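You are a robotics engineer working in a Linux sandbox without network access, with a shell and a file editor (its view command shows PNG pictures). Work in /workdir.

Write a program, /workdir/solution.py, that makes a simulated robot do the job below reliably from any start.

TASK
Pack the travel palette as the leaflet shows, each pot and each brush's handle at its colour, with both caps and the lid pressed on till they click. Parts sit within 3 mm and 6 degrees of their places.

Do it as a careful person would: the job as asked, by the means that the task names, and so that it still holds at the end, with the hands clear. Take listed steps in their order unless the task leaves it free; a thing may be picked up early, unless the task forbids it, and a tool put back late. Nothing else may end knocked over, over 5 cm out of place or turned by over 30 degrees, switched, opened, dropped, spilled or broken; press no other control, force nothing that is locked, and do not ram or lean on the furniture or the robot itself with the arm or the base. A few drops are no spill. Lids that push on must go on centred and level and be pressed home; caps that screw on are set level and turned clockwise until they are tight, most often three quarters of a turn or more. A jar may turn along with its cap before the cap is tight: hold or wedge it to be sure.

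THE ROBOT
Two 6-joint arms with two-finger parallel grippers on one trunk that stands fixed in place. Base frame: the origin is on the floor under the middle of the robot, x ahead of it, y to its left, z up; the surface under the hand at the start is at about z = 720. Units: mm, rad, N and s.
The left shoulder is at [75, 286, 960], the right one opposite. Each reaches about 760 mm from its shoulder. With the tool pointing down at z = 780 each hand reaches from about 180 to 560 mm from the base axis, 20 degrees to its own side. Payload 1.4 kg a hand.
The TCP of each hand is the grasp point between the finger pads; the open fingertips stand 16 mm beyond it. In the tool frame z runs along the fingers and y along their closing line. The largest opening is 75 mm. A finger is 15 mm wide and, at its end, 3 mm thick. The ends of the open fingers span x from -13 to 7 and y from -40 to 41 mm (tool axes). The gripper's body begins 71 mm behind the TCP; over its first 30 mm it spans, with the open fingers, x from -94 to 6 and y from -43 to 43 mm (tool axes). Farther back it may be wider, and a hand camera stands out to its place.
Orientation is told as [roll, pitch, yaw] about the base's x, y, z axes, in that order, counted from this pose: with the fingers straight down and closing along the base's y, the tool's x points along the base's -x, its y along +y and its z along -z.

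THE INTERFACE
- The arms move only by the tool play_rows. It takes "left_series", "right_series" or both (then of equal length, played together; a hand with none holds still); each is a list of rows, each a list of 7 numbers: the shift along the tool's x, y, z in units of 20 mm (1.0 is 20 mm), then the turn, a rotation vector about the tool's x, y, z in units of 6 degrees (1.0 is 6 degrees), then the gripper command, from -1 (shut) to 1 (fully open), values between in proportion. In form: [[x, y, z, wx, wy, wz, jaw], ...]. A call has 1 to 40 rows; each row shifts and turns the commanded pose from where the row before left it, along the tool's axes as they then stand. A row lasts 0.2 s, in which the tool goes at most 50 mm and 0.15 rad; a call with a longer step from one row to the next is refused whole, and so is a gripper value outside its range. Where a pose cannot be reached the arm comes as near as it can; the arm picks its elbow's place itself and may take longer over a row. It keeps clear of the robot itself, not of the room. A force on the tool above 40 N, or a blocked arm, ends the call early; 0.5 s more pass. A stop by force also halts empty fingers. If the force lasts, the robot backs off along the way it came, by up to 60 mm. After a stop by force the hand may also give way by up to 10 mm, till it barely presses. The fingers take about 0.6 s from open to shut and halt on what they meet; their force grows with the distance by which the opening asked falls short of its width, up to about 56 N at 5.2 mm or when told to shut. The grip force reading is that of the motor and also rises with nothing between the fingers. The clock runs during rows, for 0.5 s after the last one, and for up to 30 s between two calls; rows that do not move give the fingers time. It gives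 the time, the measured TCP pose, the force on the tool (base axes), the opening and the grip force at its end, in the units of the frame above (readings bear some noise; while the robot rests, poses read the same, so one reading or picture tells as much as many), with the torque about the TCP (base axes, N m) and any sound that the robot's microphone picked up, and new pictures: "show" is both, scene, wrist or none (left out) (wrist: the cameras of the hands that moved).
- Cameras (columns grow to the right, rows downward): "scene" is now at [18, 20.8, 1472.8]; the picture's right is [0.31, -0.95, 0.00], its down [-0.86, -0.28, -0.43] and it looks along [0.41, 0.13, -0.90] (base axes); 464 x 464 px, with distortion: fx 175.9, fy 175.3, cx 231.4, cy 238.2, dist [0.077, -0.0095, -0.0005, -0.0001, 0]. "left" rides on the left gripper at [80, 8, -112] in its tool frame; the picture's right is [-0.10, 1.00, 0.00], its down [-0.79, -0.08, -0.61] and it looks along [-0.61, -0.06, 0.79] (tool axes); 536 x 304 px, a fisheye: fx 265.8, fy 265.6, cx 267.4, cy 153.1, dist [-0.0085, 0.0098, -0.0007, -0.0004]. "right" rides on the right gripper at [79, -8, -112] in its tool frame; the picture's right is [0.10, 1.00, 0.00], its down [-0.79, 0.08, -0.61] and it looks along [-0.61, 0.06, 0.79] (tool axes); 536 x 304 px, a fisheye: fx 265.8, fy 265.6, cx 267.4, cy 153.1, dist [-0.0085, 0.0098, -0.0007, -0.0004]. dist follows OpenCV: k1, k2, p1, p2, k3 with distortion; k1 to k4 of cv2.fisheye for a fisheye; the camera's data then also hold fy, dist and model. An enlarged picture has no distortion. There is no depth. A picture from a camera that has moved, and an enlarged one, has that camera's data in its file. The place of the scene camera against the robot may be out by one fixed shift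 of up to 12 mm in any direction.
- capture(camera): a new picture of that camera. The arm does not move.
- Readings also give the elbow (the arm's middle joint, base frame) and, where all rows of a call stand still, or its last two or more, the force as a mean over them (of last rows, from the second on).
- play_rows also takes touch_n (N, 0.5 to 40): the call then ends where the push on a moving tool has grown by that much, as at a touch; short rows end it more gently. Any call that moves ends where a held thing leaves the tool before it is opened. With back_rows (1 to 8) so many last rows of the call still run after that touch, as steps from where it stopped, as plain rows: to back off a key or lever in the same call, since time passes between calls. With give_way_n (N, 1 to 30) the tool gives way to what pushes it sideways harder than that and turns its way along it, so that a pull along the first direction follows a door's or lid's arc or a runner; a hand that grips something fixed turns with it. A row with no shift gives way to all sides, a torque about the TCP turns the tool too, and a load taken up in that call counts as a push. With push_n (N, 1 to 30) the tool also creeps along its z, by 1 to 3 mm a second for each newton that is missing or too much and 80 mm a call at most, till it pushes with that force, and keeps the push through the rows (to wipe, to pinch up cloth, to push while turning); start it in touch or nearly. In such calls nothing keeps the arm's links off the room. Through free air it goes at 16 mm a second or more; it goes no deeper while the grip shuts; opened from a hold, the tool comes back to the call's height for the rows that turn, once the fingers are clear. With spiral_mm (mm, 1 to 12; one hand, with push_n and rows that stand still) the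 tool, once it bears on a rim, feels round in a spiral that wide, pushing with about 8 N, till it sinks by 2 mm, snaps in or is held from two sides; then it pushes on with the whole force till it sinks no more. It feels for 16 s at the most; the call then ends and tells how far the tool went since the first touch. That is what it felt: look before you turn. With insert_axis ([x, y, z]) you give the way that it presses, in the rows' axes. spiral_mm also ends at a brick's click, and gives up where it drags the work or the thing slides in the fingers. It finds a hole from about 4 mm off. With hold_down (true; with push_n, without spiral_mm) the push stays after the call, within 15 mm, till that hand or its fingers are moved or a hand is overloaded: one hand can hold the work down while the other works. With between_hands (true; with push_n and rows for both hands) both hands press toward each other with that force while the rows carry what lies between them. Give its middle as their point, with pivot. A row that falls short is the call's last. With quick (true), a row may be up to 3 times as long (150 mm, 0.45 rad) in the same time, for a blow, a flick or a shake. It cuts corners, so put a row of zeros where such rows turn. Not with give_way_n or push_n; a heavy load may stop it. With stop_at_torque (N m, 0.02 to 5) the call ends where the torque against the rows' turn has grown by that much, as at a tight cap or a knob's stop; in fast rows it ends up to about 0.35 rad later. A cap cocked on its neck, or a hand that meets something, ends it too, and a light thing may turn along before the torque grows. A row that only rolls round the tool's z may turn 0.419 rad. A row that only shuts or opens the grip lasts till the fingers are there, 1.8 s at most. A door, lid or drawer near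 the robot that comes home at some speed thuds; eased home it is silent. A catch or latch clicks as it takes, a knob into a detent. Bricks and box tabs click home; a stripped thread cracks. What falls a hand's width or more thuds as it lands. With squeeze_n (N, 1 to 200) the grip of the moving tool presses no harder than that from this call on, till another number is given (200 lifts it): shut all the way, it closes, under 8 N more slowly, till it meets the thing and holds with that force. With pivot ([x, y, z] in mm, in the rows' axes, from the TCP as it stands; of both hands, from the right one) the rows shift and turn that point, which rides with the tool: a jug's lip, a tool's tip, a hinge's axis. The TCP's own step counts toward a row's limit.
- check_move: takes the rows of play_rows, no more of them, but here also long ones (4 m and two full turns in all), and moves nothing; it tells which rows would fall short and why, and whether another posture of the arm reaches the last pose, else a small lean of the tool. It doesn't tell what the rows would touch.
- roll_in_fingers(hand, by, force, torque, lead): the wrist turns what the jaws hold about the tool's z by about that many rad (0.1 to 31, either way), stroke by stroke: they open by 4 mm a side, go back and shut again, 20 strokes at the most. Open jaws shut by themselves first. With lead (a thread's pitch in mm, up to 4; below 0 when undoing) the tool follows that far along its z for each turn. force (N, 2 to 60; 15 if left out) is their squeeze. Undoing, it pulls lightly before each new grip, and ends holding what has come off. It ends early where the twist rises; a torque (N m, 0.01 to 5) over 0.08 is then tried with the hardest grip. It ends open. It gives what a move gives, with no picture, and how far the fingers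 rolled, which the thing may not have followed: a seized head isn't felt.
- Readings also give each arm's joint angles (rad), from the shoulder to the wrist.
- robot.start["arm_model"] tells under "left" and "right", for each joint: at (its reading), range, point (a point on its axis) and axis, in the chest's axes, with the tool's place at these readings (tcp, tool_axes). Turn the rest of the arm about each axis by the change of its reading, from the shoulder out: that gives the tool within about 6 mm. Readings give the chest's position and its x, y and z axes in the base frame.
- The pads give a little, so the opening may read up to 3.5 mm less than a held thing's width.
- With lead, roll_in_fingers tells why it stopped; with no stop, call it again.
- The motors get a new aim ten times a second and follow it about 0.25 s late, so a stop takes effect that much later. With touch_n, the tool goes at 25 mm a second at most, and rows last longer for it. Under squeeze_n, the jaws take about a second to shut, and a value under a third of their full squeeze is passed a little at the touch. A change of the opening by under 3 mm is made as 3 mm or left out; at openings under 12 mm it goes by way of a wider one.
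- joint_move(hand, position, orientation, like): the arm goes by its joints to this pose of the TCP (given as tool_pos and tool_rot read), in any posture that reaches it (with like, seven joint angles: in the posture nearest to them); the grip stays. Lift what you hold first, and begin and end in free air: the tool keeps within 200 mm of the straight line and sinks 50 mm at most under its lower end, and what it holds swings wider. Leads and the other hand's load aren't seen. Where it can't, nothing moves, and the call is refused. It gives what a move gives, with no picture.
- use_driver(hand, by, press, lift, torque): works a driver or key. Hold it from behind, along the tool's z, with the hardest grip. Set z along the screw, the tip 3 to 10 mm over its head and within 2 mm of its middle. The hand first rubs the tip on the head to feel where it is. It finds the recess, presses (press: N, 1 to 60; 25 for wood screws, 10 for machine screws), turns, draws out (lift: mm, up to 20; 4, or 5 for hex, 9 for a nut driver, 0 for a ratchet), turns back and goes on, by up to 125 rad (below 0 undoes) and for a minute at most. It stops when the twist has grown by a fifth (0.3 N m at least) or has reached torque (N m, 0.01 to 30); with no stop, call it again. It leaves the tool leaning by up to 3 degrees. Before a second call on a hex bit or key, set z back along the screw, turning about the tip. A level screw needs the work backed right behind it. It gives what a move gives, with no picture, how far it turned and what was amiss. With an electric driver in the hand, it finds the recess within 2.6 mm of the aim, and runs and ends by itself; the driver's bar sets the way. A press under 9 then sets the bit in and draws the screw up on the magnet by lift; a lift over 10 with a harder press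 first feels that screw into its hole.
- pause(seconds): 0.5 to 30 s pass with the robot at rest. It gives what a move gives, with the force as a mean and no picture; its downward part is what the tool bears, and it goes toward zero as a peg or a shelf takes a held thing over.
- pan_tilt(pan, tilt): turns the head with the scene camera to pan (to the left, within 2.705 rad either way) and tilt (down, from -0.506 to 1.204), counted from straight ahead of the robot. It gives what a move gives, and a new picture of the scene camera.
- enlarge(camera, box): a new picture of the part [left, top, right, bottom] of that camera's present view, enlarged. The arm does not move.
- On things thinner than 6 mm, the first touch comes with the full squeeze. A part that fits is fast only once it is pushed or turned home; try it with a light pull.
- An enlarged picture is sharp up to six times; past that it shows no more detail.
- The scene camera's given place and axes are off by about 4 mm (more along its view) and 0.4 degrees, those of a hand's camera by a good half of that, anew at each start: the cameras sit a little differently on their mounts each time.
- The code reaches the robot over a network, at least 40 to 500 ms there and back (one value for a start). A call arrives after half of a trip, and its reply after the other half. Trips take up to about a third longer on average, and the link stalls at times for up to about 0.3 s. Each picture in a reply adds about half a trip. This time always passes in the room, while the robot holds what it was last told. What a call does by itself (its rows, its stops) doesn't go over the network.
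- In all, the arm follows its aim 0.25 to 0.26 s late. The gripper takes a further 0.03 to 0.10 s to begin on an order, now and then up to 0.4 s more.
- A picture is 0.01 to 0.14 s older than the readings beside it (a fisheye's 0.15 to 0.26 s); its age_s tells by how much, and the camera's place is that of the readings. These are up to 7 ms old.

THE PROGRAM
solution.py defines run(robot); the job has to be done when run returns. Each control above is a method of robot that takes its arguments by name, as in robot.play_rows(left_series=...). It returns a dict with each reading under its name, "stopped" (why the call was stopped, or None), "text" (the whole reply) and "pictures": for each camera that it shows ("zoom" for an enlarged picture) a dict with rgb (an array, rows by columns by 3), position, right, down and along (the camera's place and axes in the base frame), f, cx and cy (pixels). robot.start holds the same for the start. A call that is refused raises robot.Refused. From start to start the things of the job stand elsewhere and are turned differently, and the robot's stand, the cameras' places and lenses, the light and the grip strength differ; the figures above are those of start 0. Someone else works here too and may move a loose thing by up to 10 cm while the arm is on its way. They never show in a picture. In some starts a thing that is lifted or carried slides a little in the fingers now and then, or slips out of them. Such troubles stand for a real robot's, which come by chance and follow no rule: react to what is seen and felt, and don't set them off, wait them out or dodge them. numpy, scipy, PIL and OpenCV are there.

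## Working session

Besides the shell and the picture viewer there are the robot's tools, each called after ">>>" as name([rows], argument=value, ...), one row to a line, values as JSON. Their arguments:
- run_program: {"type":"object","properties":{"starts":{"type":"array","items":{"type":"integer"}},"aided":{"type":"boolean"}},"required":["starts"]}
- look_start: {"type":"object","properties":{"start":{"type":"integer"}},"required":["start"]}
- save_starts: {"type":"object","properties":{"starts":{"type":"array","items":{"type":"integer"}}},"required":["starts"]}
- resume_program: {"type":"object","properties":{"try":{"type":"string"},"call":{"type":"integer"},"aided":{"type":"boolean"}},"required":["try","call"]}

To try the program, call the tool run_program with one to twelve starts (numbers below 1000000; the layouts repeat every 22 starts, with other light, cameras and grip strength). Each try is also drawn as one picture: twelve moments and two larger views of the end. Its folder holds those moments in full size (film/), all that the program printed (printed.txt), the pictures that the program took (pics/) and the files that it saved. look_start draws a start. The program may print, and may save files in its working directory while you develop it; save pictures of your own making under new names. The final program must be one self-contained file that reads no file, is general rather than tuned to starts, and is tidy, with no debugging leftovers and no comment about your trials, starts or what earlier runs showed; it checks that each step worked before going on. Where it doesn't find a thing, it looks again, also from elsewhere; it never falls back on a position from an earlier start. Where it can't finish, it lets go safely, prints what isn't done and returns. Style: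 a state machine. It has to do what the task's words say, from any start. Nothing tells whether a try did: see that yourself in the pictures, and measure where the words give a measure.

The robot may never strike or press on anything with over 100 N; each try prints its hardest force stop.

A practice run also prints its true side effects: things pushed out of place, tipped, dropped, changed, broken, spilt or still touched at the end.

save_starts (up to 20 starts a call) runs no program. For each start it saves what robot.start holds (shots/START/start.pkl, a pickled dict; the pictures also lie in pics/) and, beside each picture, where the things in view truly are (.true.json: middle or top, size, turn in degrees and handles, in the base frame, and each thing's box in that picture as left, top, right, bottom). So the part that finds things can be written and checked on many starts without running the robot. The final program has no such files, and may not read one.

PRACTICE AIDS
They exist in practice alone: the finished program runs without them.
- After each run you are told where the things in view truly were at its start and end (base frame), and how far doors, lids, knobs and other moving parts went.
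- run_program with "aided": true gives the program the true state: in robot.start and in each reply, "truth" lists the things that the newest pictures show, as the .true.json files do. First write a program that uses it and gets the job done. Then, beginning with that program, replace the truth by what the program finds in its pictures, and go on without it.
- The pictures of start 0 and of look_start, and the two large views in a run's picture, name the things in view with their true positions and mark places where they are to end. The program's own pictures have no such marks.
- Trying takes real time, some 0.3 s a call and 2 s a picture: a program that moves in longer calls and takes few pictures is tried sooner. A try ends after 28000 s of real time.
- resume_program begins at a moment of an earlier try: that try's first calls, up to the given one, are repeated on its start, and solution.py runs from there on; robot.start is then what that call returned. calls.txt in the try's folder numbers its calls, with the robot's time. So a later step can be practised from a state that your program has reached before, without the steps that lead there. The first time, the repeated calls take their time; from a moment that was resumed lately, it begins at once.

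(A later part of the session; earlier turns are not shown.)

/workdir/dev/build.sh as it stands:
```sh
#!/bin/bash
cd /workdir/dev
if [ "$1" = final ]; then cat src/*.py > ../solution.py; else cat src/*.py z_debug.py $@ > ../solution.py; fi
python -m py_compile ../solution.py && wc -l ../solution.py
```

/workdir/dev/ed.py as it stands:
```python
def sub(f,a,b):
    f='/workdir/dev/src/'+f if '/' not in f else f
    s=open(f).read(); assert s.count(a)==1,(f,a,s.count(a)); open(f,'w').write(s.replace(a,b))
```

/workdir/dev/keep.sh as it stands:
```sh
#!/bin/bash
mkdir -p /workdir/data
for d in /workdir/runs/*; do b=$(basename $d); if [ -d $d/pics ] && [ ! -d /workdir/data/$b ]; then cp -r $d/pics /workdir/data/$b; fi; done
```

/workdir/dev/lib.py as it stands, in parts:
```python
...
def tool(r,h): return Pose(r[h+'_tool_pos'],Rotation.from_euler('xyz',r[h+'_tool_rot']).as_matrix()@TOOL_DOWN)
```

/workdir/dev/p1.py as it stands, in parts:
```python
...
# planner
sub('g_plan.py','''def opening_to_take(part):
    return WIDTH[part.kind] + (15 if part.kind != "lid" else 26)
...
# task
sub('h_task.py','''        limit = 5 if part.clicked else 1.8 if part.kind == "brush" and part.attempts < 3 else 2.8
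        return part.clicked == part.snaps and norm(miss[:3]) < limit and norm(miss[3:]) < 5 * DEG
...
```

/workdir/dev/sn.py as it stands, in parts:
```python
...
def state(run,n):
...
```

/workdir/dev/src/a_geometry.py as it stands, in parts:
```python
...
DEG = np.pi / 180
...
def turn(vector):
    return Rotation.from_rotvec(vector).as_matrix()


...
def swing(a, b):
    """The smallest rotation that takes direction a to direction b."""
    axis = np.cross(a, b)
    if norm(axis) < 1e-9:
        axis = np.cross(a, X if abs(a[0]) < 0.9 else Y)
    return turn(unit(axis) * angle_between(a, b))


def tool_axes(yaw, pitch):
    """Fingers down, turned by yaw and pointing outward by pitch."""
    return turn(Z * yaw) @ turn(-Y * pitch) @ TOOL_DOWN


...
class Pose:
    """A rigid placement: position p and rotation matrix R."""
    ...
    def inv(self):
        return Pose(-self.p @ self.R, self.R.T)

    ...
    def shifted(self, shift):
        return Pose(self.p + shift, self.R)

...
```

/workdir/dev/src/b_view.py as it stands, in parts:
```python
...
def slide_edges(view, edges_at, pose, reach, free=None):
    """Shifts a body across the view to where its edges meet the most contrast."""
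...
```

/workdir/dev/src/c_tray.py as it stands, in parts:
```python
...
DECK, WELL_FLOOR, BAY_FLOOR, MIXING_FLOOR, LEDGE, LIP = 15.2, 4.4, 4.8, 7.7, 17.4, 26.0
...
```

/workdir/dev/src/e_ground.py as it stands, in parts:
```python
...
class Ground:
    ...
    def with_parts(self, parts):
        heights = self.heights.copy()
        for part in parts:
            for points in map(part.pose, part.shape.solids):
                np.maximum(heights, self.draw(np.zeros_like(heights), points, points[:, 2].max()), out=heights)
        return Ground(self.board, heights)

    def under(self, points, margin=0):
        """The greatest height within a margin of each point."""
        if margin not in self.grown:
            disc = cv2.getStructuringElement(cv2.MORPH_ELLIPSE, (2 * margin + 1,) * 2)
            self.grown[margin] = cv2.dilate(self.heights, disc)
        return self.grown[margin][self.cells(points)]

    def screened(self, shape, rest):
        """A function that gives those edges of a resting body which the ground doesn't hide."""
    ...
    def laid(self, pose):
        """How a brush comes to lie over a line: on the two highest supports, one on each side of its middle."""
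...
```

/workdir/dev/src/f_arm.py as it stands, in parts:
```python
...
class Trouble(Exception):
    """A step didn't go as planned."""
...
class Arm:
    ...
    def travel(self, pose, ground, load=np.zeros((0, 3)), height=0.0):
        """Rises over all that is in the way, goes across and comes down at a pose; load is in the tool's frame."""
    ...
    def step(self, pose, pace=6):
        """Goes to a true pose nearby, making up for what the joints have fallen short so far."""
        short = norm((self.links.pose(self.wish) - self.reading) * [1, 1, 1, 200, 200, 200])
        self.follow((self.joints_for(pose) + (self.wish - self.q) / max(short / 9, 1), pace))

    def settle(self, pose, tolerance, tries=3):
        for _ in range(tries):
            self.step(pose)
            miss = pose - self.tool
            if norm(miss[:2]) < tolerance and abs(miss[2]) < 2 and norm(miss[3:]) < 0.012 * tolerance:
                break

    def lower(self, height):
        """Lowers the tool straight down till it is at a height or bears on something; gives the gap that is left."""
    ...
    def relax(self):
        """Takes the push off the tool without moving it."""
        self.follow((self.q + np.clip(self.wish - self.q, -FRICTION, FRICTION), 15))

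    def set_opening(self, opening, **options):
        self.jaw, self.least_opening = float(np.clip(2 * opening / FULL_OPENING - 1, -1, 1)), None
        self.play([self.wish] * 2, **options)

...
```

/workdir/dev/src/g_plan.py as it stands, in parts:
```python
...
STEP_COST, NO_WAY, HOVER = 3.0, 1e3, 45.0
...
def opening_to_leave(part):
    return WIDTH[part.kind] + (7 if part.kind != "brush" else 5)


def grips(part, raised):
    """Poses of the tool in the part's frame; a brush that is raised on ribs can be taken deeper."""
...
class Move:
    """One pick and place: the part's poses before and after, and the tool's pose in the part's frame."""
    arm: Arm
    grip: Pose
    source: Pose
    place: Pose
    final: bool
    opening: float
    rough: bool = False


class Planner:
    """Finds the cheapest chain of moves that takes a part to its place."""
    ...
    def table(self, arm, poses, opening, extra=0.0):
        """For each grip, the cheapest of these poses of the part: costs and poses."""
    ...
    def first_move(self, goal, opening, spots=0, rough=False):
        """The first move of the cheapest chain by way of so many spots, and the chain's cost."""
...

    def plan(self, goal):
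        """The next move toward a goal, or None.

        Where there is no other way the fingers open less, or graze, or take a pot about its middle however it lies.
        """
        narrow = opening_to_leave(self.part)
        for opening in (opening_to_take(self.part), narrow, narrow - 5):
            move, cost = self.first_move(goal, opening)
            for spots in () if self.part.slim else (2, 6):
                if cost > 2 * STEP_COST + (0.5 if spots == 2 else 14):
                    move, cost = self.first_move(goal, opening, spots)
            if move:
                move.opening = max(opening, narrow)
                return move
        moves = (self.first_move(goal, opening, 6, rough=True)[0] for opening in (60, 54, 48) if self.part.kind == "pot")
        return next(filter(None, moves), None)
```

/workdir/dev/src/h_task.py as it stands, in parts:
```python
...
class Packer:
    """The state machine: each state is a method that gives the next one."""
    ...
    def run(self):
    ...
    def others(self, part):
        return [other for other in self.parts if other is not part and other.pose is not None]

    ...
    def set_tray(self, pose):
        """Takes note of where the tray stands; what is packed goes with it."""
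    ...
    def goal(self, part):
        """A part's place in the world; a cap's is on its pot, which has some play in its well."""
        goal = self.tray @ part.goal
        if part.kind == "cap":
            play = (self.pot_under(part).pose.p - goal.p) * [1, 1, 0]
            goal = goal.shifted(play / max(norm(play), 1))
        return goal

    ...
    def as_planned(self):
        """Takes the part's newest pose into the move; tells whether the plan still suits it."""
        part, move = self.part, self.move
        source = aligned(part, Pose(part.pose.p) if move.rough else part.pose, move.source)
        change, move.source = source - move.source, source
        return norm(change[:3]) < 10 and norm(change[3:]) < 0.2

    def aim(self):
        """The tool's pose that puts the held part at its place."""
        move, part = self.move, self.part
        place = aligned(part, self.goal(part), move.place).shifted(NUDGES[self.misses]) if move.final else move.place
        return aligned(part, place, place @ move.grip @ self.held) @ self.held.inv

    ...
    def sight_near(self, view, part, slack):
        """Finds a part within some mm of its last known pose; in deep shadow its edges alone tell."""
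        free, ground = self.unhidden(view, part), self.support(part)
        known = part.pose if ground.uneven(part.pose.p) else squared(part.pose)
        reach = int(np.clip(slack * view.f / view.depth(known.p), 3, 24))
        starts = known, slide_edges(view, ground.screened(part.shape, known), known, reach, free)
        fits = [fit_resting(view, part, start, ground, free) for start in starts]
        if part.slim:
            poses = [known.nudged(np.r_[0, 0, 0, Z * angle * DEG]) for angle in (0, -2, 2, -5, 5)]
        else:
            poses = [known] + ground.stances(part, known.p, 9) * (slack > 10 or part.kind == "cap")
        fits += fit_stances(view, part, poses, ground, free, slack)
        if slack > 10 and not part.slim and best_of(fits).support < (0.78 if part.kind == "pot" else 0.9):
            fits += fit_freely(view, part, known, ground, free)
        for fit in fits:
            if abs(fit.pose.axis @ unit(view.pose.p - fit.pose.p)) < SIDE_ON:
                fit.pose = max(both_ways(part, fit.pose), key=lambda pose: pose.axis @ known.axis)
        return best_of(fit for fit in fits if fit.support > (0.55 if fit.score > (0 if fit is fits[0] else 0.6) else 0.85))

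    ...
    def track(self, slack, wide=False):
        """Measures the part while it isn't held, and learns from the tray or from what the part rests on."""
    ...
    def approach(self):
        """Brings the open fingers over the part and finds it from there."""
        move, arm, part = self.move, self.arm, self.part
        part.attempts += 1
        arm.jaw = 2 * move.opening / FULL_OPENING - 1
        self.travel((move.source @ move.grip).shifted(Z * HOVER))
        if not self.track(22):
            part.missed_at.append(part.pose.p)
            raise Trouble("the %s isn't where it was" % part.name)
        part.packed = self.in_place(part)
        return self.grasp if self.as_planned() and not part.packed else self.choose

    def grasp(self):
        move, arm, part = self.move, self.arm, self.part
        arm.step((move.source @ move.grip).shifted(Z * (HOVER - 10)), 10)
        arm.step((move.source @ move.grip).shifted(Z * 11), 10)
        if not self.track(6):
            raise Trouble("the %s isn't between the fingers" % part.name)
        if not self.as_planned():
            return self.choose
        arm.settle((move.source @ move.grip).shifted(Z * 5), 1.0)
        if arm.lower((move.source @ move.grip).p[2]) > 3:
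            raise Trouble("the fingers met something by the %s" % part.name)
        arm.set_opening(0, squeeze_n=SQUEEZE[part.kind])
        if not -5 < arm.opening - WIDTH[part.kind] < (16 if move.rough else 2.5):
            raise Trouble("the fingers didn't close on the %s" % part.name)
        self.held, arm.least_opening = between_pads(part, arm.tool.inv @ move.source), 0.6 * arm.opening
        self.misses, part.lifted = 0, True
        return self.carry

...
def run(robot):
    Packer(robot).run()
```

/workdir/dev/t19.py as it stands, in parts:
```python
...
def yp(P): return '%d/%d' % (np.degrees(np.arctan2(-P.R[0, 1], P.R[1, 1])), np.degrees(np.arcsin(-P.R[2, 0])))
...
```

View /workdir/pics/m.png

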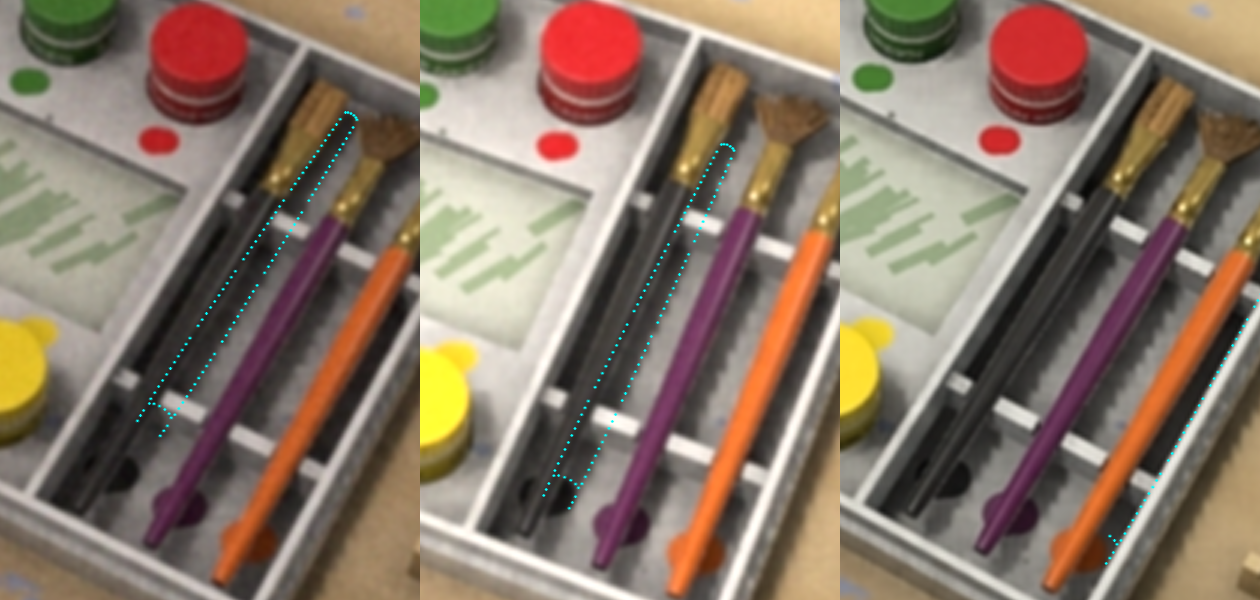

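```bash
cd /workdir/dev; export OMP_NUM_THREADS=1; python - <<'E'
from ed import sub
sub('h_task.py','''        starts = known, slide_edges(view, ground.screened(part.shape, known), known, reach, free)
''','''        starts = [known, slide_edges(view, ground.screened(part.shape, known), known, reach, free)]
        if part.kind == "brush" and part.lifted and slack > 10:
            starts += [self.goal(brush) for brush in self.parts if brush.kind == "brush" and not brush.packed]
''')
sub('h_task.py','''        arm.settle((move.source @ move.grip).shifted(Z * 5), 1.0)
        if arm.lower(''','''        arm.settle((move.source @ move.grip).shifted(Z * 5), 1.0)
        if arm.lower(''')
sub('h_task.py','''        return self.grasp if self.as_planned() and not part.packed else self.choose

    def grasp(self):
        move, arm, part''','''        if not self.as_planned() or part.packed:
            return self.choose
        return self.rake if move.rakes else self.grasp

    def rake(self):
        """Draws a brush off the wall that it lies against, its thin end loose between the fingertips."""
        move, arm = self.move, self.arm
        for _ in range(2):
            arm.settle((move.source @ move.grip).shifted(Z * LEDGE), 0.7)
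            if not self.track(6) or not self.as_planned():
                raise Trouble("the %s isn't between the fingers" % self.part.name)
        arm.settle((move.source @ move.grip).shifted(Z * LEDGE), 0.5)
        arm.lower((move.source @ move.grip).p[2] - 2)
        arm.step(arm.tool.shifted(move.place.p - move.source.p), 3)
        arm.relax()
        arm.step(arm.tool.shifted(Z * 34))
        return self.verify

    def grasp(self):
        """Lowers the fingers round the part, looking once more on the way, and shuts them."""
        move, arm, part''')
sub('g_plan.py','''    rough: bool = False
''','''    rough: bool = False
    rakes: bool = False
''')
sub('g_plan.py','''    def plan(self, goal):
''','''    def raking_move(self):
        """A move that draws a brush off a wall, the fingers leaning away from that, or None."""
        source, opening, options = self.part.pose, opening_to_leave(self.part), [(NO_WAY, None)]
        sides = [side for side in (1, -1) if self.ground.under(source([0, -9 * side, -12]), 3) > source.p[2] - 2]
        for arm, side, offset, way in itertools.product(self.arms, sides, (4, 5, 6, 7, 8), (16, 10)):
            thin_end = Pose([-1.5, side * offset, -80], turn(-Z * side * 10 * DEG) @ swing(X, Z))
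            self.grips = [thin_end @ Pose(R=tool_axes(yaw, pitch * DEG)) @ Pose(-Z * 14)
                          for yaw in (0, np.pi) for pitch in range(-20, 21, 5)]
            place = source @ Pose(Y * side * way)
            costs = self.table(arm, [source], opening)[0] + self.table(arm, [place], opening)[0] + 2 * offset - way / 4
            move = Move(arm, self.grips[costs.argmin()], source, place, False, opening, rakes=True)
            options.append((costs.min(), move))
        return min(options, key=lambda option: option[0])[1]

    def plan(self, goal):
''')
sub('g_plan.py','''        moves = (self.first_move(goal, opening, 6, rough=True)''','''        if self.part.kind == "brush":
            return self.raking_move()
        moves = (self.first_move(goal, opening, 6, rough=True)''')
E
cat > e59.py <<'E'
from t19 import *
P,arm,v,s=state('023_start476',702); part=P.part; T0=P.tray
for tx,ty in ((415,230),(365,280),(515,80),(415,80)):
  D=Pose([tx-T0.p[0],ty-T0.p[1],0]); P.board=None; P.set_tray(D@T0)
  for y in (-164,-166,-168,-170,-146):
    part.pose=P.ground.laid(P.tray@Pose([6,y,5],swing(Z,X)))
    m=Planner(P.arms,P.ground.with_parts(P.others(part)),part,[]).plan(P.goal(part))
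    print(tx,ty,y,m and (m.arm.hand[0],yp(m.source@m.grip),m.rakes,P.tray.inv((m.source@m.grip)([0,0,16])).round(1).tolist(),round((m.place.p-m.source.p)[1])),end=' | ')
  print()
E
python e59.py; cat x3.py
```

```text
415 230 -164 ('l', '0/4', True, [-73.8, -170.7, 4.5], -16) | 415 230 -166 ('l', '0/4', True, [-73.8, -170.7, 4.5], -16) | 415 230 -168 ('l', '0/19', True, [-73.3, -172.7, 4.6], -16) | 415 230 -170 ('l', '0/0', False, [1.0, -170.0, 3.0], 32) | 415 230 -146 ('l', '0/0', False, [1.0, -146.0, 19.7], 8) | 
365 280 -164 ('l', '0/4', True, [-73.8, -170.7, 4.5], -16) | 365 280 -166 ('l', '0/4', True, [-73.8, -170.7, 4.5], -16) | 365 280 -168 ('l', '0/4', True, [-73.8, -171.7, 4.5], -16) | 365 280 -170 ('l', '0/0', False, [1.0, -170.0, 3.0], 32) | 365 280 -146 ('l', '0/0', False, [1.0, -146.0, 19.7], 8) | 
515 80 -164 ('r', '0/4', True, [-73.8, -170.7, 4.5], -16) | 515 80 -166 ('r', '0/4', True, [-73.8, -170.7, 4.5], -16) | 515 80 -168 ('r', '0/19', True, [-73.3, -172.7, 4.6], -16) | 515 80 -170 ('r', '0/9', False, [-13.7, -170.0, 3.0], 32) | 515 80 -146 ('r', '0/10', False, [-13.6, -146.0, 20.9], 8) | 
415 80 -164 ('r', '0/4', True, [-73.8, -170.7, 4.5], -16) | 415 80 -166 ('r', '0/4', True, [-73.8, -170.7, 4.5], -16) | 415 80 -168 ('r', '0/19', True, [-73.3, -172.7, 4.6], -16) | 415 80 -170 ('r', '0/0', False, [1.0, -170.0, 3.0], 32) | 415 80 -146 ('r', '0/0', False, [1.0, -146.0, 19.7], 8) | 
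def _main(P):
    P.parts = P.parts[10:13] + P.parts[:10] + P.parts[13:]
    ch = Packer.choose
    def choose(s):
        for p in s.parts[:3]:
            if p.attempts >= 2: p.packed = True
        if all(p.packed for p in s.parts[:3]): return s.finish
        return ch(s)
    Packer.choose = choose
    P.run()
```

```bash
cd /workdir/dev; cat > x5.py <<'E'
# dev only: brushes only, each let go once or twice by the tray's wall or over the bay
_rng = np.random.default_rng(); _N = {}
_cr = Packer.carry
def carry(P):
    k = P.part.name; _N[k] = _N.get(k, 0) + 1
    if _N[k] > 2: return _cr(P)
    arm = P.arm; y = _rng.uniform(-164.5, -162.5) if _N[k] == 1 else P.part.goal.p[1] + _rng.uniform(-9, 9)
    pose = P.aim().shifted([_rng.uniform(-4, 4), y - P.part.goal.p[1], 14 if _N[k] == 1 else 30])
    P.travel(pose.shifted(Z * 25)); arm.settle(pose, 1); arm.set_opening(16); arm.step(arm.tool.shifted(Z * 25))
    print('DROPPED', k, 0, 0, arm.tool.p); raise Trouble('dropped')
Packer.carry = carry
def _main(P):
    P.queue = P.parts[10:13]; P.run()
E
./build.sh x5.py
```

```text
2171 ../solution.py
```

>>> run_program(starts=[705,708,711,714,715], aided=true)

```text
start 705: the program ran to its end; ended at 522 s after 271 calls; force stops 0; side effects: none; picture: runs/027_start705/film.png
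truly, at the start (base frame, mm): cobalt blue pot middle [350.0, -265.0, 745.0], turned -90.0 degrees; lamp black pot middle [545.0, -332.0, 747.0], turned -90.0 degrees; sap green pot middle [415.0, -332.0, 747.0], turned -90.0 degrees; cadmium red pot middle [480.0, -265.0, 747.0], turned -90.0 degrees; titanium white pot middle [350.0, -332.0, 745.0], turned -90.0 degrees; burnt sienna pot middle [415.0, -265.0, 747.0], turned -90.0 degrees; raw sienna pot middle [569.0, -278.0, 747.0], turned -173.0 degrees; lemon yellow pot middle [480.0, -332.0, 747.0], turned -90.0 degrees; short flat brush middle [408.0, -166.0, 749.0], turned -90.0 degrees; fan blender brush middle [407.0, -119.0, 749.0], turned -90.0 degrees; sable brush middle [408.0, -211.0, 749.0], turned -90.0 degrees; blue pot cap middle [285.0, -265.0, 735.0], turned -90.0 degrees; white pot cap middle [241.0, -346.0, 732.0], turned -152.0 degrees; travel palette lid middle [389.0, 436.0, 752.0], turned -4.0 degrees; palette tray middle [415.0, 80.0, 742.0], turned -90.0 degrees; palette board middle [415.0, 80.0, 735.0], turned -90.0 degrees
truly, at the end (base frame, mm): cobalt blue pot middle [350.0, -265.0, 745.0], turned -90.0 degrees; lamp black pot middle [545.0, -332.0, 747.0], turned -90.0 degrees; sap green pot middle [415.0, -332.0, 747.0], turned -90.0 degrees; cadmium red pot middle [480.0, -265.0, 747.0], turned -90.0 degrees; titanium white pot middle [350.0, -332.0, 745.0], turned -90.0 degrees; burnt sienna pot middle [415.0, -265.0, 747.0], turned -90.0 degrees; raw sienna pot middle [569.0, -278.0, 747.0], turned -173.0 degrees; lemon yellow pot middle [480.0, -332.0, 747.0], turned -90.0 degrees; short flat brush middle [413.0, -3.0, 748.0], turned -91.0 degrees; fan blender brush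 middle [415.0, -28.0, 748.0], turned -90.0 degrees; sable brush middle [415.0, -54.0, 748.0], turned 90.0 degrees; blue pot cap middle [285.0, -265.0, 735.0], turned -90.0 degrees; white pot cap middle [241.0, -346.0, 732.0], turned -152.0 degrees; travel palette lid middle [389.0, 436.0, 752.0], turned -4.0 degrees
Trouble in rake: the fan blender brush isn't between the fingers
Trouble in rake: the fan blender brush isn't between the fingers
Not done: cadmium red pot, sap green pot, lamp black pot, cobalt blue pot, lemon yellow pot, raw sienna pot, b
END calls 271 time 522 cpu 107 packed 3

start 708: the program ran to its end; ended at 514 s after 324 calls; force stops 0; side effects: none; picture: runs/027_start708/film.png
truly, at the start (base frame, mm): cobalt blue pot middle [450.0, -115.0, 745.0], turned -90.0 degrees; lamp black pot middle [645.0, -182.0, 747.0], turned -90.0 degrees; sap green pot middle [515.0, -182.0, 747.0], turned -90.0 degrees; cadmium red pot middle [580.0, -115.0, 747.0], turned -90.0 degrees; titanium white pot middle [467.0, -196.0, 745.0], turned 86.0 degrees; burnt sienna pot middle [515.0, -115.0, 747.0], turned -90.0 degrees; raw sienna pot middle [714.0, -85.0, 738.0], turned -163.0 degrees; lemon yellow pot middle [580.0, -182.0, 747.0], turned -90.0 degrees; short flat brush middle [508.0, -16.0, 749.0], turned -90.0 degrees; fan blender brush middle [507.0, 31.0, 749.0], turned -90.0 degrees; sable brush middle [508.0, -61.0, 749.0], turned -90.0 degrees; blue pot cap middle [366.0, -99.0, 735.0], turned 30.0 degrees; white pot cap middle [355.0, -205.0, 732.0], turned -13.0 degrees; travel palette lid middle [515.0, 545.0, 753.0], turned 0.0 degrees; folded blue t-shirt middle [534.0, -414.0, 749.0], turned -89.0 degrees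; folded blue t-shirt middle [551.0, -409.0, 729.0], turned -91.0 degrees
truly, at the end (base frame, mm): cobalt blue pot middle [450.0, -115.0, 745.0], turned -90.0 degrees; lamp black pot middle [645.0, -182.0, 747.0], turned -90.0 degrees; sap green pot middle [515.0, -182.0, 747.0], turned -90.0 degrees; cadmium red pot middle [580.0, -115.0, 747.0], turned -90.0 degrees; titanium white pot middle [467.0, -196.0, 745.0], turned 86.0 degrees; burnt sienna pot middle [515.0, -115.0, 747.0], turned -90.0 degrees; raw sienna pot middle [714.0, -85.0, 738.0], turned -163.0 degrees; lemon yellow pot middle [580.0, -182.0, 747.0], turned -90.0 degrees; short flat brush middle [516.0, 149.0, 748.0], turned 90.0 degrees; fan blender brush middle [513.0, 124.0, 748.0], turned -89.0 degrees; sable brush middle [516.0, 98.0, 748.0], turned 90.0 degrees; blue pot cap middle [366.0, -99.0, 735.0], turned 30.0 degrees; white pot cap middle [355.0, -205.0, 732.0], turned -12.0 degrees; travel palette lid middle [515.0, 545.0, 753.0], turned 0.0 degrees
Not done: cadmium red pot, sap green pot, lamp black pot, cobalt blue pot, lemon yellow pot, raw sienna pot, b
END calls 324 time 514 cpu 90 packed 3

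start 711: the program ran to its end; ended at 111 s after 57 calls; force stops 0; side effects: none; picture: runs/027_start711/film.png
truly, at the start (base frame, mm): cobalt blue pot middle [350.0, -65.0, 745.0], turned -90.0 degrees; lamp black pot middle [545.0, -132.0, 747.0], turned -90.0 degrees; sap green pot middle [415.0, -132.0, 747.0], turned -90.0 degrees; cadmium red pot middle [480.0, -65.0, 747.0], turned -90.0 degrees; titanium white pot middle [350.0, -132.0, 745.0], turned -90.0 degrees; burnt sienna pot middle [415.0, -65.0, 747.0], turned -90.0 degrees; raw sienna pot middle [560.0, -46.0, 747.0], turned -37.0 degrees; lemon yellow pot middle [480.0, -132.0, 747.0], turned -90.0 degrees; short flat brush middle [408.0, 34.0, 749.0], turned -90.0 degrees; fan blender brush middle [407.0, 81.0, 749.0], turned -90.0 degrees; sable brush middle [408.0, -11.0, 749.0], turned -90.0 degrees; blue pot cap middle [267.0, -30.0, 735.0], turned -136.0 degrees; white pot cap middle [263.0, -160.0, 733.0], turned -88.0 degrees; travel palette lid middle [415.0, 595.0, 753.0], turned 0.0 degrees; folded blue t-shirt middle [434.0, -364.0, 749.0], turned -89.0 degrees; folded blue t-shirt middle [451.0, -359.0, 729.0], turned -91.0 degrees
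truly, at the end (base frame, mm): cobalt blue pot middle [350.0, -65.0, 745.0], turned -90.0 degrees; lamp black pot middle [545.0, -132.0, 747.0], turned -90.0 degrees; sap green pot middle [415.0, -132.0, 747.0], turned -90.0 degrees; cadmium red pot middle [480.0, -65.0, 747.0], turned -90.0 degrees; titanium white pot middle [350.0, -132.0, 745.0], turned -90.0 degrees; burnt sienna pot middle [415.0, -65.0, 747.0], turned -90.0 degrees; raw sienna pot middle [560.0, -46.0, 747.0], turned -37.0 degrees; lemon yellow pot middle [480.0, -132.0, 747.0], turned -90.0 degrees; short flat brush middle [415.0, 114.0, 734.0], turned -89.0 degrees; fan blender brush middle [407.0, 81.0, 749.0], turned -90.0 degrees; sable brush middle [408.0, -11.0, 749.0], turned -90.0 degrees; blue pot cap middle [267.0, -30.0, 735.0], turned -136.0 degrees; white pot cap middle [263.0, -160.0, 733.0], turned -88.0 degrees; travel palette lid middle [415.0, 595.0, 753.0], turned 0.0 degrees
Not done: cadmium red pot, sap green pot, lamp black pot, cobalt blue pot, lemon yellow pot, raw sienna pot, b
END calls 57 time 111 cpu 34 packed 0

start 714: the program ran to its end; ended at 440 s after 235 calls; force stops 0; side effects: none; picture: runs/027_start714/film.png
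truly, at the start (base frame, mm): cobalt blue pot middle [424.0, -259.0, 745.0], turned 54.0 degrees; lamp black pot middle [645.0, -332.0, 747.0], turned -90.0 degrees; sap green pot middle [515.0, -332.0, 747.0], turned -90.0 degrees; cadmium red pot middle [579.0, -251.0, 747.0], turned 79.0 degrees; titanium white pot middle [462.0, -342.0, 745.0], turned -122.0 degrees; burnt sienna pot middle [515.0, -265.0, 747.0], turned -90.0 degrees; raw sienna pot middle [720.0, -243.0, 738.0], turned -87.0 degrees; lemon yellow pot middle [580.0, -332.0, 747.0], turned -90.0 degrees; short flat brush middle [508.0, -166.0, 749.0], turned -90.0 degrees; fan blender brush middle [507.0, -119.0, 749.0], turned -90.0 degrees; sable brush middle [508.0, -211.0, 749.0], turned -90.0 degrees; blue pot cap middle [358.0, -275.0, 735.0], turned -31.0 degrees; white pot cap middle [385.0, -332.0, 735.0], turned -90.0 degrees; travel palette lid middle [515.0, 395.0, 753.0], turned 0.0 degrees; palette tray middle [515.0, 80.0, 742.0], turned -90.0 degrees; palette board middle [515.0, 80.0, 735.0], turned -90.0 degrees
truly, at the end (base frame, mm): cobalt blue pot middle [424.0, -259.0, 745.0], turned 54.0 degrees; lamp black pot middle [645.0, -332.0, 747.0], turned -90.0 degrees; sap green pot middle [515.0, -332.0, 747.0], turned -90.0 degrees; cadmium red pot middle [579.0, -251.0, 747.0], turned 79.0 degrees; titanium white pot middle [462.0, -342.0, 745.0], turned -122.0 degrees; burnt sienna pot middle [454.0, -290.0, 747.0], turned -88.0 degrees; raw sienna pot middle [720.0, -243.0, 738.0], turned -87.0 degrees; lemon yellow pot middle [580.0, -332.0, 747.0], turned -90.0 degrees; short flat brush middle [516.0, -2.0, 748.0], turned -90.0 degrees; fan blender brush middle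 [516.0, -28.0, 748.0], turned 90.0 degrees; sable brush middle [516.0, -53.0, 748.0], turned 90.0 degrees; blue pot cap middle [358.0, -275.0, 735.0], turned -31.0 degrees; white pot cap middle [385.0, -332.0, 735.0], turned -90.0 degrees; travel palette lid middle [515.0, 395.0, 753.0], turned 0.0 degrees
Not done: cadmium red pot, sap green pot, lamp black pot, cobalt blue pot, lemon yellow pot, raw sienna pot, b
END calls 235 time 440 cpu 79 packed 3

start 715: the program ran to its end; ended at 566 s after 301 calls; force stops 0; side effects: none; picture: runs/027_start715/film.png
truly, at the start (base frame, mm): cobalt blue pot middle [300.0, -115.0, 745.0], turned -90.0 degrees; lamp black pot middle [495.0, -182.0, 747.0], turned -90.0 degrees; sap green pot middle [348.0, -207.0, 747.0], turned 0.0 degrees; cadmium red pot middle [430.0, -115.0, 747.0], turned -90.0 degrees; titanium white pot middle [300.0, -182.0, 745.0], turned -90.0 degrees; burnt sienna pot middle [365.0, -115.0, 747.0], turned -90.0 degrees; raw sienna pot middle [518.0, -85.0, 747.0], turned 166.0 degrees; lemon yellow pot middle [401.0, -182.0, 747.0], turned -165.0 degrees; short flat brush middle [358.0, -16.0, 749.0], turned -90.0 degrees; fan blender brush middle [357.0, 31.0, 749.0], turned -90.0 degrees; sable brush middle [358.0, -61.0, 749.0], turned -90.0 degrees; blue pot cap middle [194.0, -121.0, 733.0], turned -93.0 degrees; white pot cap middle [235.0, -182.0, 735.0], turned -90.0 degrees; travel palette lid middle [365.0, 545.0, 753.0], turned 0.0 degrees; palette tray middle [365.0, 230.0, 742.0], turned -90.0 degrees; palette board middle [365.0, 230.0, 735.0], turned -90.0 degrees
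truly, at the end (base frame, mm): cobalt blue pot middle [300.0, -115.0, 745.0], turned -90.0 degrees; lamp black pot middle [495.0, -182.0, 747.0], turned -90.0 degrees; sap green pot middle [348.0, -207.0, 747.0], turned 0.0 degrees; cadmium red pot middle [430.0, -115.0, 747.0], turned -90.0 degrees; titanium white pot middle [300.0, -182.0, 745.0], turned -90.0 degrees; burnt sienna pot middle [365.0, -115.0, 747.0], turned -90.0 degrees; raw sienna pot middle [518.0, -85.0, 747.0], turned 166.0 degrees; lemon yellow pot middle [401.0, -182.0, 747.0], turned -165.0 degrees; short flat brush middle [366.0, 52.0, 734.0], turned 95.0 degrees; fan blender brush middle [368.0, 63.0, 738.0], turned 35.0 degrees; sable brush middle [358.0, -61.0, 749.0], turned -90.0 degrees; blue pot cap middle [194.0, -121.0, 733.0], turned -93.0 degrees; white pot cap middle [235.0, -182.0, 735.0], turned -90.0 degrees; travel palette lid middle [365.0, 545.0, 753.0], turned 0.0 degrees; folded blue t-shirt middle [384.0, -414.0, 749.0], turned -89.0 degrees
Trouble in grasp: the fingers met something by the short flat brush
Not done: cadmium red pot, sap green pot, lamp black pot, cobalt blue pot, lemon yellow pot, raw sienna pot, b
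END calls 301 time 566 cpu 86 packed 0
```

```bash
cd /workdir/dev; ./keep.sh; cat build.sh; ls; ls ../runs | tail -20; wc -l src/*.py
```

```text
#!/bin/bash
cd /workdir/dev
if [ "$1" = final ]; then cat src/*.py > ../solution.py; else cat src/*.py z_debug.py $@ > ../solution.py; fi
python -m py_compile ../solution.py && wc -l ../solution.py
P.pkl
P2.pkl
a1.py
a10.py
a11.py
a2.py
a3.py
a4.py
a5.py
a6.py
a7.py
a8.py
a9.py
anch.pkl
anch_016_start13.pkl
anch_016_start20.pkl
base.py
build.sh
bundle.py
c17.py
cal010.pkl
cam.py
e1.py
e10.py
e11.py
e12.py
e13.py
e14.py
e15.py
e16.py
e17.py
e18.py
e19.py
e2.py
e20.py
e21.py
e22.py
e23.py
e24.py
e25.py
e26.py
e27.py
e28.py
e29.py
e3.py
e30.py
e31.py
e32.py
e33.py
e34.py
e35.py
e36.py
e37.py
e4.py
e40.py
e41.py
e42.py
e43.py
e44.py
e45.py
e46.py
e5.py
e50.py
e51.py
e52.py
e53.py
e54.py
e55.py
e56.py
e57.py
e58.py
e59.py
e6.py
e7.py
e8.py
e9.py
ed.py
keep.sh
kfit.py
kfit2.py
lib.py
mksnap.py
mont.py
o1.txt
o2.txt
p1.py
p2.py
p3.py
p4.py
poses.pkl
poses.py
r1.pkl
r2.pkl
rp.py
s1.py
s2.py
s3.py
s4.py
s5.py
sn.py
src
src_v1
src_v2a
src_v2b
src_v2c
src_v2d
src_v2e
sv.py
t1.py
t10.py
t11.py
t12.py
t13.py
t14.py
t15.py
t16.py
t17.py
t18.py
t19.py
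t2.py
t20.py
t3.py
t4.py
t5.py
t6.py
t7.py
t8.py
t9.py
x1.py
x2.py
x3.py
x4.py
x5.py
z_debug.py
025_start675
025_start676
025_start677
025_start678
025_start679
025_start680
025_start681
026_start683
026_start684
026_start685
026_start689
026_start693
026_start695
026_start699
026_start700
027_start705
027_start708
027_start711
027_start714
027_start715
   113 src/a_geometry.py
   199 src/b_view.py
   154 src/c_tray.py
   299 src/d_parts.py
   124 src/e_ground.py
   374 src/f_arm.py
   218 src/g_plan.py
   582 src/h_task.py
  2063 total
```

```bash
cd /workdir/runs; tail -40 027_start711/debug.txt | cut -c1-220; echo; cat 027_start711/printed.txt | tail; echo ======; tail -70 027_start715/debug.txt | cut -c1-220; cat 027_start715/printed.txt | tail
```

```text
  #6 TRAY [420.2 272.1 729. ]
#9 SURVEY tray [420.2 272.1 729. ] lost [] packed 0
#9 12s PLAN short flat brush left 0/0>0/0 final
#18 36s PLAN short flat brush left 0/0>0/0 final
  #20 track A0 s0.97 c0.33 [-0.3 -1.6  0. ] z749.0 tilt90
  #23 track A0 s0.87 c0.46 [ 0.5 -0.3  0. ] z749.0 tilt90
  #27 lower from [0. 0.] to [-0.3  0.2  0.1  0.1  0. ] gap -0.4 F -0.2
  #28 grasp open 9.9 [-0.8 -0.  -2.7  0.1 -0.3  0. ]
DROPPED short flat brush 0 0 [414.1 107.4 794.3]
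Trouble in carry: dropped
#41 SURVEY tray [420.2 272.1 729. ] lost [] packed 0
  #43 track A1 s0.87 c0.43 [ 1.7 -2.3 -0. ] z734.0 tilt90
#43 SEEK short flat brush choose
  #45 track A1 s0.86 c0.37 [-0.2 -0.   0. ] z734.0 tilt90
#45 SEEK short flat brush choose
  #47 track A1 s0.85 c0.38 [ 0.2  0.  -0. ] z734.0 tilt90
#47 SEEK short flat brush choose
  #49 track A1 s0.85 c0.40 [-0.2  0.1  0. ] z734.0 tilt90
#49 SEEK short flat brush choose
  #51 track A1 s0.85 c0.40 [ 0.2 -0.   0. ] z734.0 tilt90
#51 SEEK short flat brush choose
  #53 track A1 s0.86 c0.41 [-0.1  0.1  0. ] z734.0 tilt90
#53 SEEK short flat brush choose
  #55 track A1 s0.85 c0.41 [-0. -0.  0.] z734.0 tilt90
#55 SEEK short flat brush choose
Not done: cadmium red pot, sap green pot, lamp black pot, cobalt blue pot, lemon yellow pot, raw sienna pot, burnt sienna pot, titanium white pot, white pot cap, blue pot cap, short flat brush, fan blender brush, sable b
END calls 57 time 111 cpu 34 packed 0

Not done: cadmium red pot, sap green pot, lamp black pot, cobalt blue pot, lemon yellow pot, raw sienna pot, b
END calls 57 time 111 cpu 34 packed 0
======
  #79 track A1 s0.90 c0.46 [ 0.3 -0.4  0. ] z734.0 tilt90
  #88 lower from [0. 0.] to [-1.6 -1.5 -0.1  0.2 -0. ] gap 0.5 F 2.2
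  #92 track A1 s0.82 c0.39 [0.1 2.3 6.2] z740.2 tilt86
#92 211s PLAN short flat brush right 4/3>4/3 [367.   35.1 740.2]
  #94 track A1 s0.81 c0.46 [ 0.   0.2 -0. ] z740.1 tilt86
  #98 track A1 s0.86 c0.47 [-0.8  0.1  0. ] z740.1 tilt86
  #100 track A1 s0.82 c0.46 [ 0.2 -0.1 -0. ] z740.1 tilt86
  #108 lower from [0. 0.] to [-0.5 -0.8 -0.2  0.3 -0.1] gap 0.2 F 0.7
  #112 track A1 s0.76 c0.34 [0.9 1.4 0.5] z740.6 tilt86
#112 241s PLAN short flat brush right 5/4>5/4 [367.5  36.7 740.6]
  #114 track A1 s0.78 c0.36 [-0.  -0.5 -0.5] z740.2 tilt86
  #118 track A1 s0.82 c0.48 [-0.5 -0.7 -0. ] z740.1 tilt86
  #122 track A1 s0.88 c0.48 [-0.2 -0.2 -0.1] z740.1 tilt86
  #129 lower from [0. 0.] to [-0.2 -0.5 -0.2  0.2 -0. ] gap 0.5 F -0.2
  #133 track A1 s0.68 c0.32 [ 0.8 -0.2  0.1] z740.2 tilt86
#133 273s PLAN short flat brush right 5/3>5/3 [367.5  35.2 740.2]
  #135 track A1 s0.79 c0.41 [0.3 0.2 0. ] z740.2 tilt86
  #138 track A1 s0.85 c0.50 [-0.8 -0.1 -0. ] z740.1 tilt86
  #141 track A1 s0.87 c0.48 [-0.1 -0.1 -0. ] z740.1 tilt86
  #149 lower from [0. 0.] to [-1.  -0.8 -0.4  0.3  0.3] gap 0.5 F 0.7
  #153 track A1 s0.70 c0.39 [ 0.5 -0.4  0.1] z740.2 tilt86
#153 304s PLAN short flat brush right 4/3>4/3 [367.1  34.7 740.2]
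  #155 track A1 s0.82 c0.40 [0.2 0.1 0. ] z740.2 tilt86
  #159 track A1 s0.80 c0.46 [-0.6 -0.3 -0. ] z740.1 tilt86
  #162 track A1 s0.84 c0.42 [-0.3  0.  -0. ] z740.1 tilt86
  #170 lower from [0. 0.] to [-1.  -1.4 -0.3 -0.1  0. ] gap 0.2 F 1.2
  #174 track A1 s0.78 c0.26 [0.3 2.1 0.9] z741.0 tilt86
  #177 track A1 s0.91 c0.01 [3.1 4.3 2.9] z743.9 tilt90
#177 SEEK short flat brush choose
#177 348s PLAN short flat brush left 4/0>0/0 final
  #179 track A1 s0.81 c0.23 [-0.8 -2.8 -1.9] z742.0 tilt85
  #182 track A1 s0.83 c0.30 [-0.1 -0.4 -0.4] z741.5 tilt85
  #186 lower from [0. 0.] to [0.2 2.6 0.5 0.  0.2] gap 3.1 F 4.0
Trouble in grasp: the fingers met something by the short flat brush
#194 SURVEY tray [366.3 231.8 729. ] lost [] packed 0
  OFF fan blender brush [-1.9  0.2 12.4 80.2 87. ]
#194 379s PLAN short flat brush right 2/3>2/3 [367.1  36.4 740.2]
  #196 track A1 s0.81 c0.41 [-0.6 -0.3 -6.2] z734.0 tilt90
  #200 track A1 s0.85 c0.62 [-0.2 -0.2 -0. ] z734.0 tilt90
  #203 track A1 s0.85 c0.59 [-0.3  0.1  0. ] z734.0 tilt90
  #212 lower from [0. 0.] to [-0.5 -0.6 -0.1  0.1 -0. ] gap 0.2 F 3.1
  #216 track A1 s0.80 c0.41 [ 1.8 -0.9 -0. ] z734.0 tilt90
#216 427s PLAN short flat brush right 2/0>2/0 [368.  35. 734.]
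  #218 track A1 s0.89 c0.42 [ 0.  -0.5  0. ] z734.0 tilt90
  #222 track A1 s0.80 c0.57 [-0.5 -0.   0. ] z734.0 tilt90
  #224 track A1 s0.81 c0.55 [ 0. -0. -0.] z734.0 tilt90
  #233 lower from [0. 0.] to [-0.4 -1.1 -0.3  0.3 -0.1] gap 0.3 F 1.5
  #237 track A1 s0.78 c0.57 [-0.9  3.6  0. ] z734.0 tilt90
#237 459s PLAN short flat brush right 3/4>3/4 [367.1  38.1 734. ]
  #239 track A1 s0.71 c0.53 [-0.4 -0.3 -0. ] z734.0 tilt90
  #242 track A1 s0.87 c0.55 [-0.5  0.   0. ] z734.0 tilt90
  #246 track A1 s0.88 c0.53 [-0.2 -0.1  0. ] z734.0 tilt90
  #253 lower from [0. 0.] to [ 0.1  0.4  0.2 -0.1  0.1] gap 0.6 F 3.5
  #257 track A1 s0.57 c0.21 [ 0.8 -0.8  0. ] z734.0 tilt90
#257 490s PLAN short flat brush right 3/4>3/4 [366.9  36.9 734. ]
  #259 track A1 s0.78 c0.28 [ 0.1 -0.5 -0. ] z734.0 tilt90
  #263 track A1 s0.86 c0.46 [-0.7 -0.1  0. ] z734.0 tilt90
  #265 track A1 s0.85 c0.47 [ 0. -0.  0.] z734.0 tilt90
  #272 lower from [0. 0.] to [-1.  -1.1 -0.1  0.1  0.1] gap 0.2 F 2.7
  #276 track A1 s0.84 c0.43 [0.6 0.7 0. ] z734.0 tilt90
#276 520s PLAN short flat brush right 5/0>5/0 [366.6  43.  734. ]
  #278 track A1 s0.71 c0.26 [ 0.7  0.3 -0. ] z734.0 tilt90
  #282 track A1 s0.86 c0.51 [-0.3 -0.4  0. ] z734.0 tilt90
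  #284 track A1 s0.83 c0.52 [-0.1  0.1  0. ] z734.0 tilt90
  #293 lower from [0. 0.] to [-0.2 -1.   0.1 -0.1  0. ] gap 0.2 F 1.6
  #297 track A1 s0.74 c0.44 [-9.9 -4.7 11.2] z745.2 tilt97
#297 552s PLAN short flat brush right 6/-1>6/-1 [358.   32.4 745.2]
  #299 track A1 s0.80 c0.34 [ 10.3   4.3 -11.2] z734.0 tilt90
Not done: cadmium red pot, sap green pot, lamp black pot, cobalt blue pot, lemon yellow pot, raw sienna pot, burnt sienna pot, titanium white pot, white pot cap, blue pot cap, short flat brush, fan blender brush, sable b
END calls 301 time 566 cpu 86 packed 0
Trouble in grasp: the fingers met something by the short flat brush
Not done: cadmium red pot, sap green pot, lamp black pot, cobalt blue pot, lemon yellow pot, raw sienna pot, b
END calls 301 time 566 cpu 86 packed 0
```

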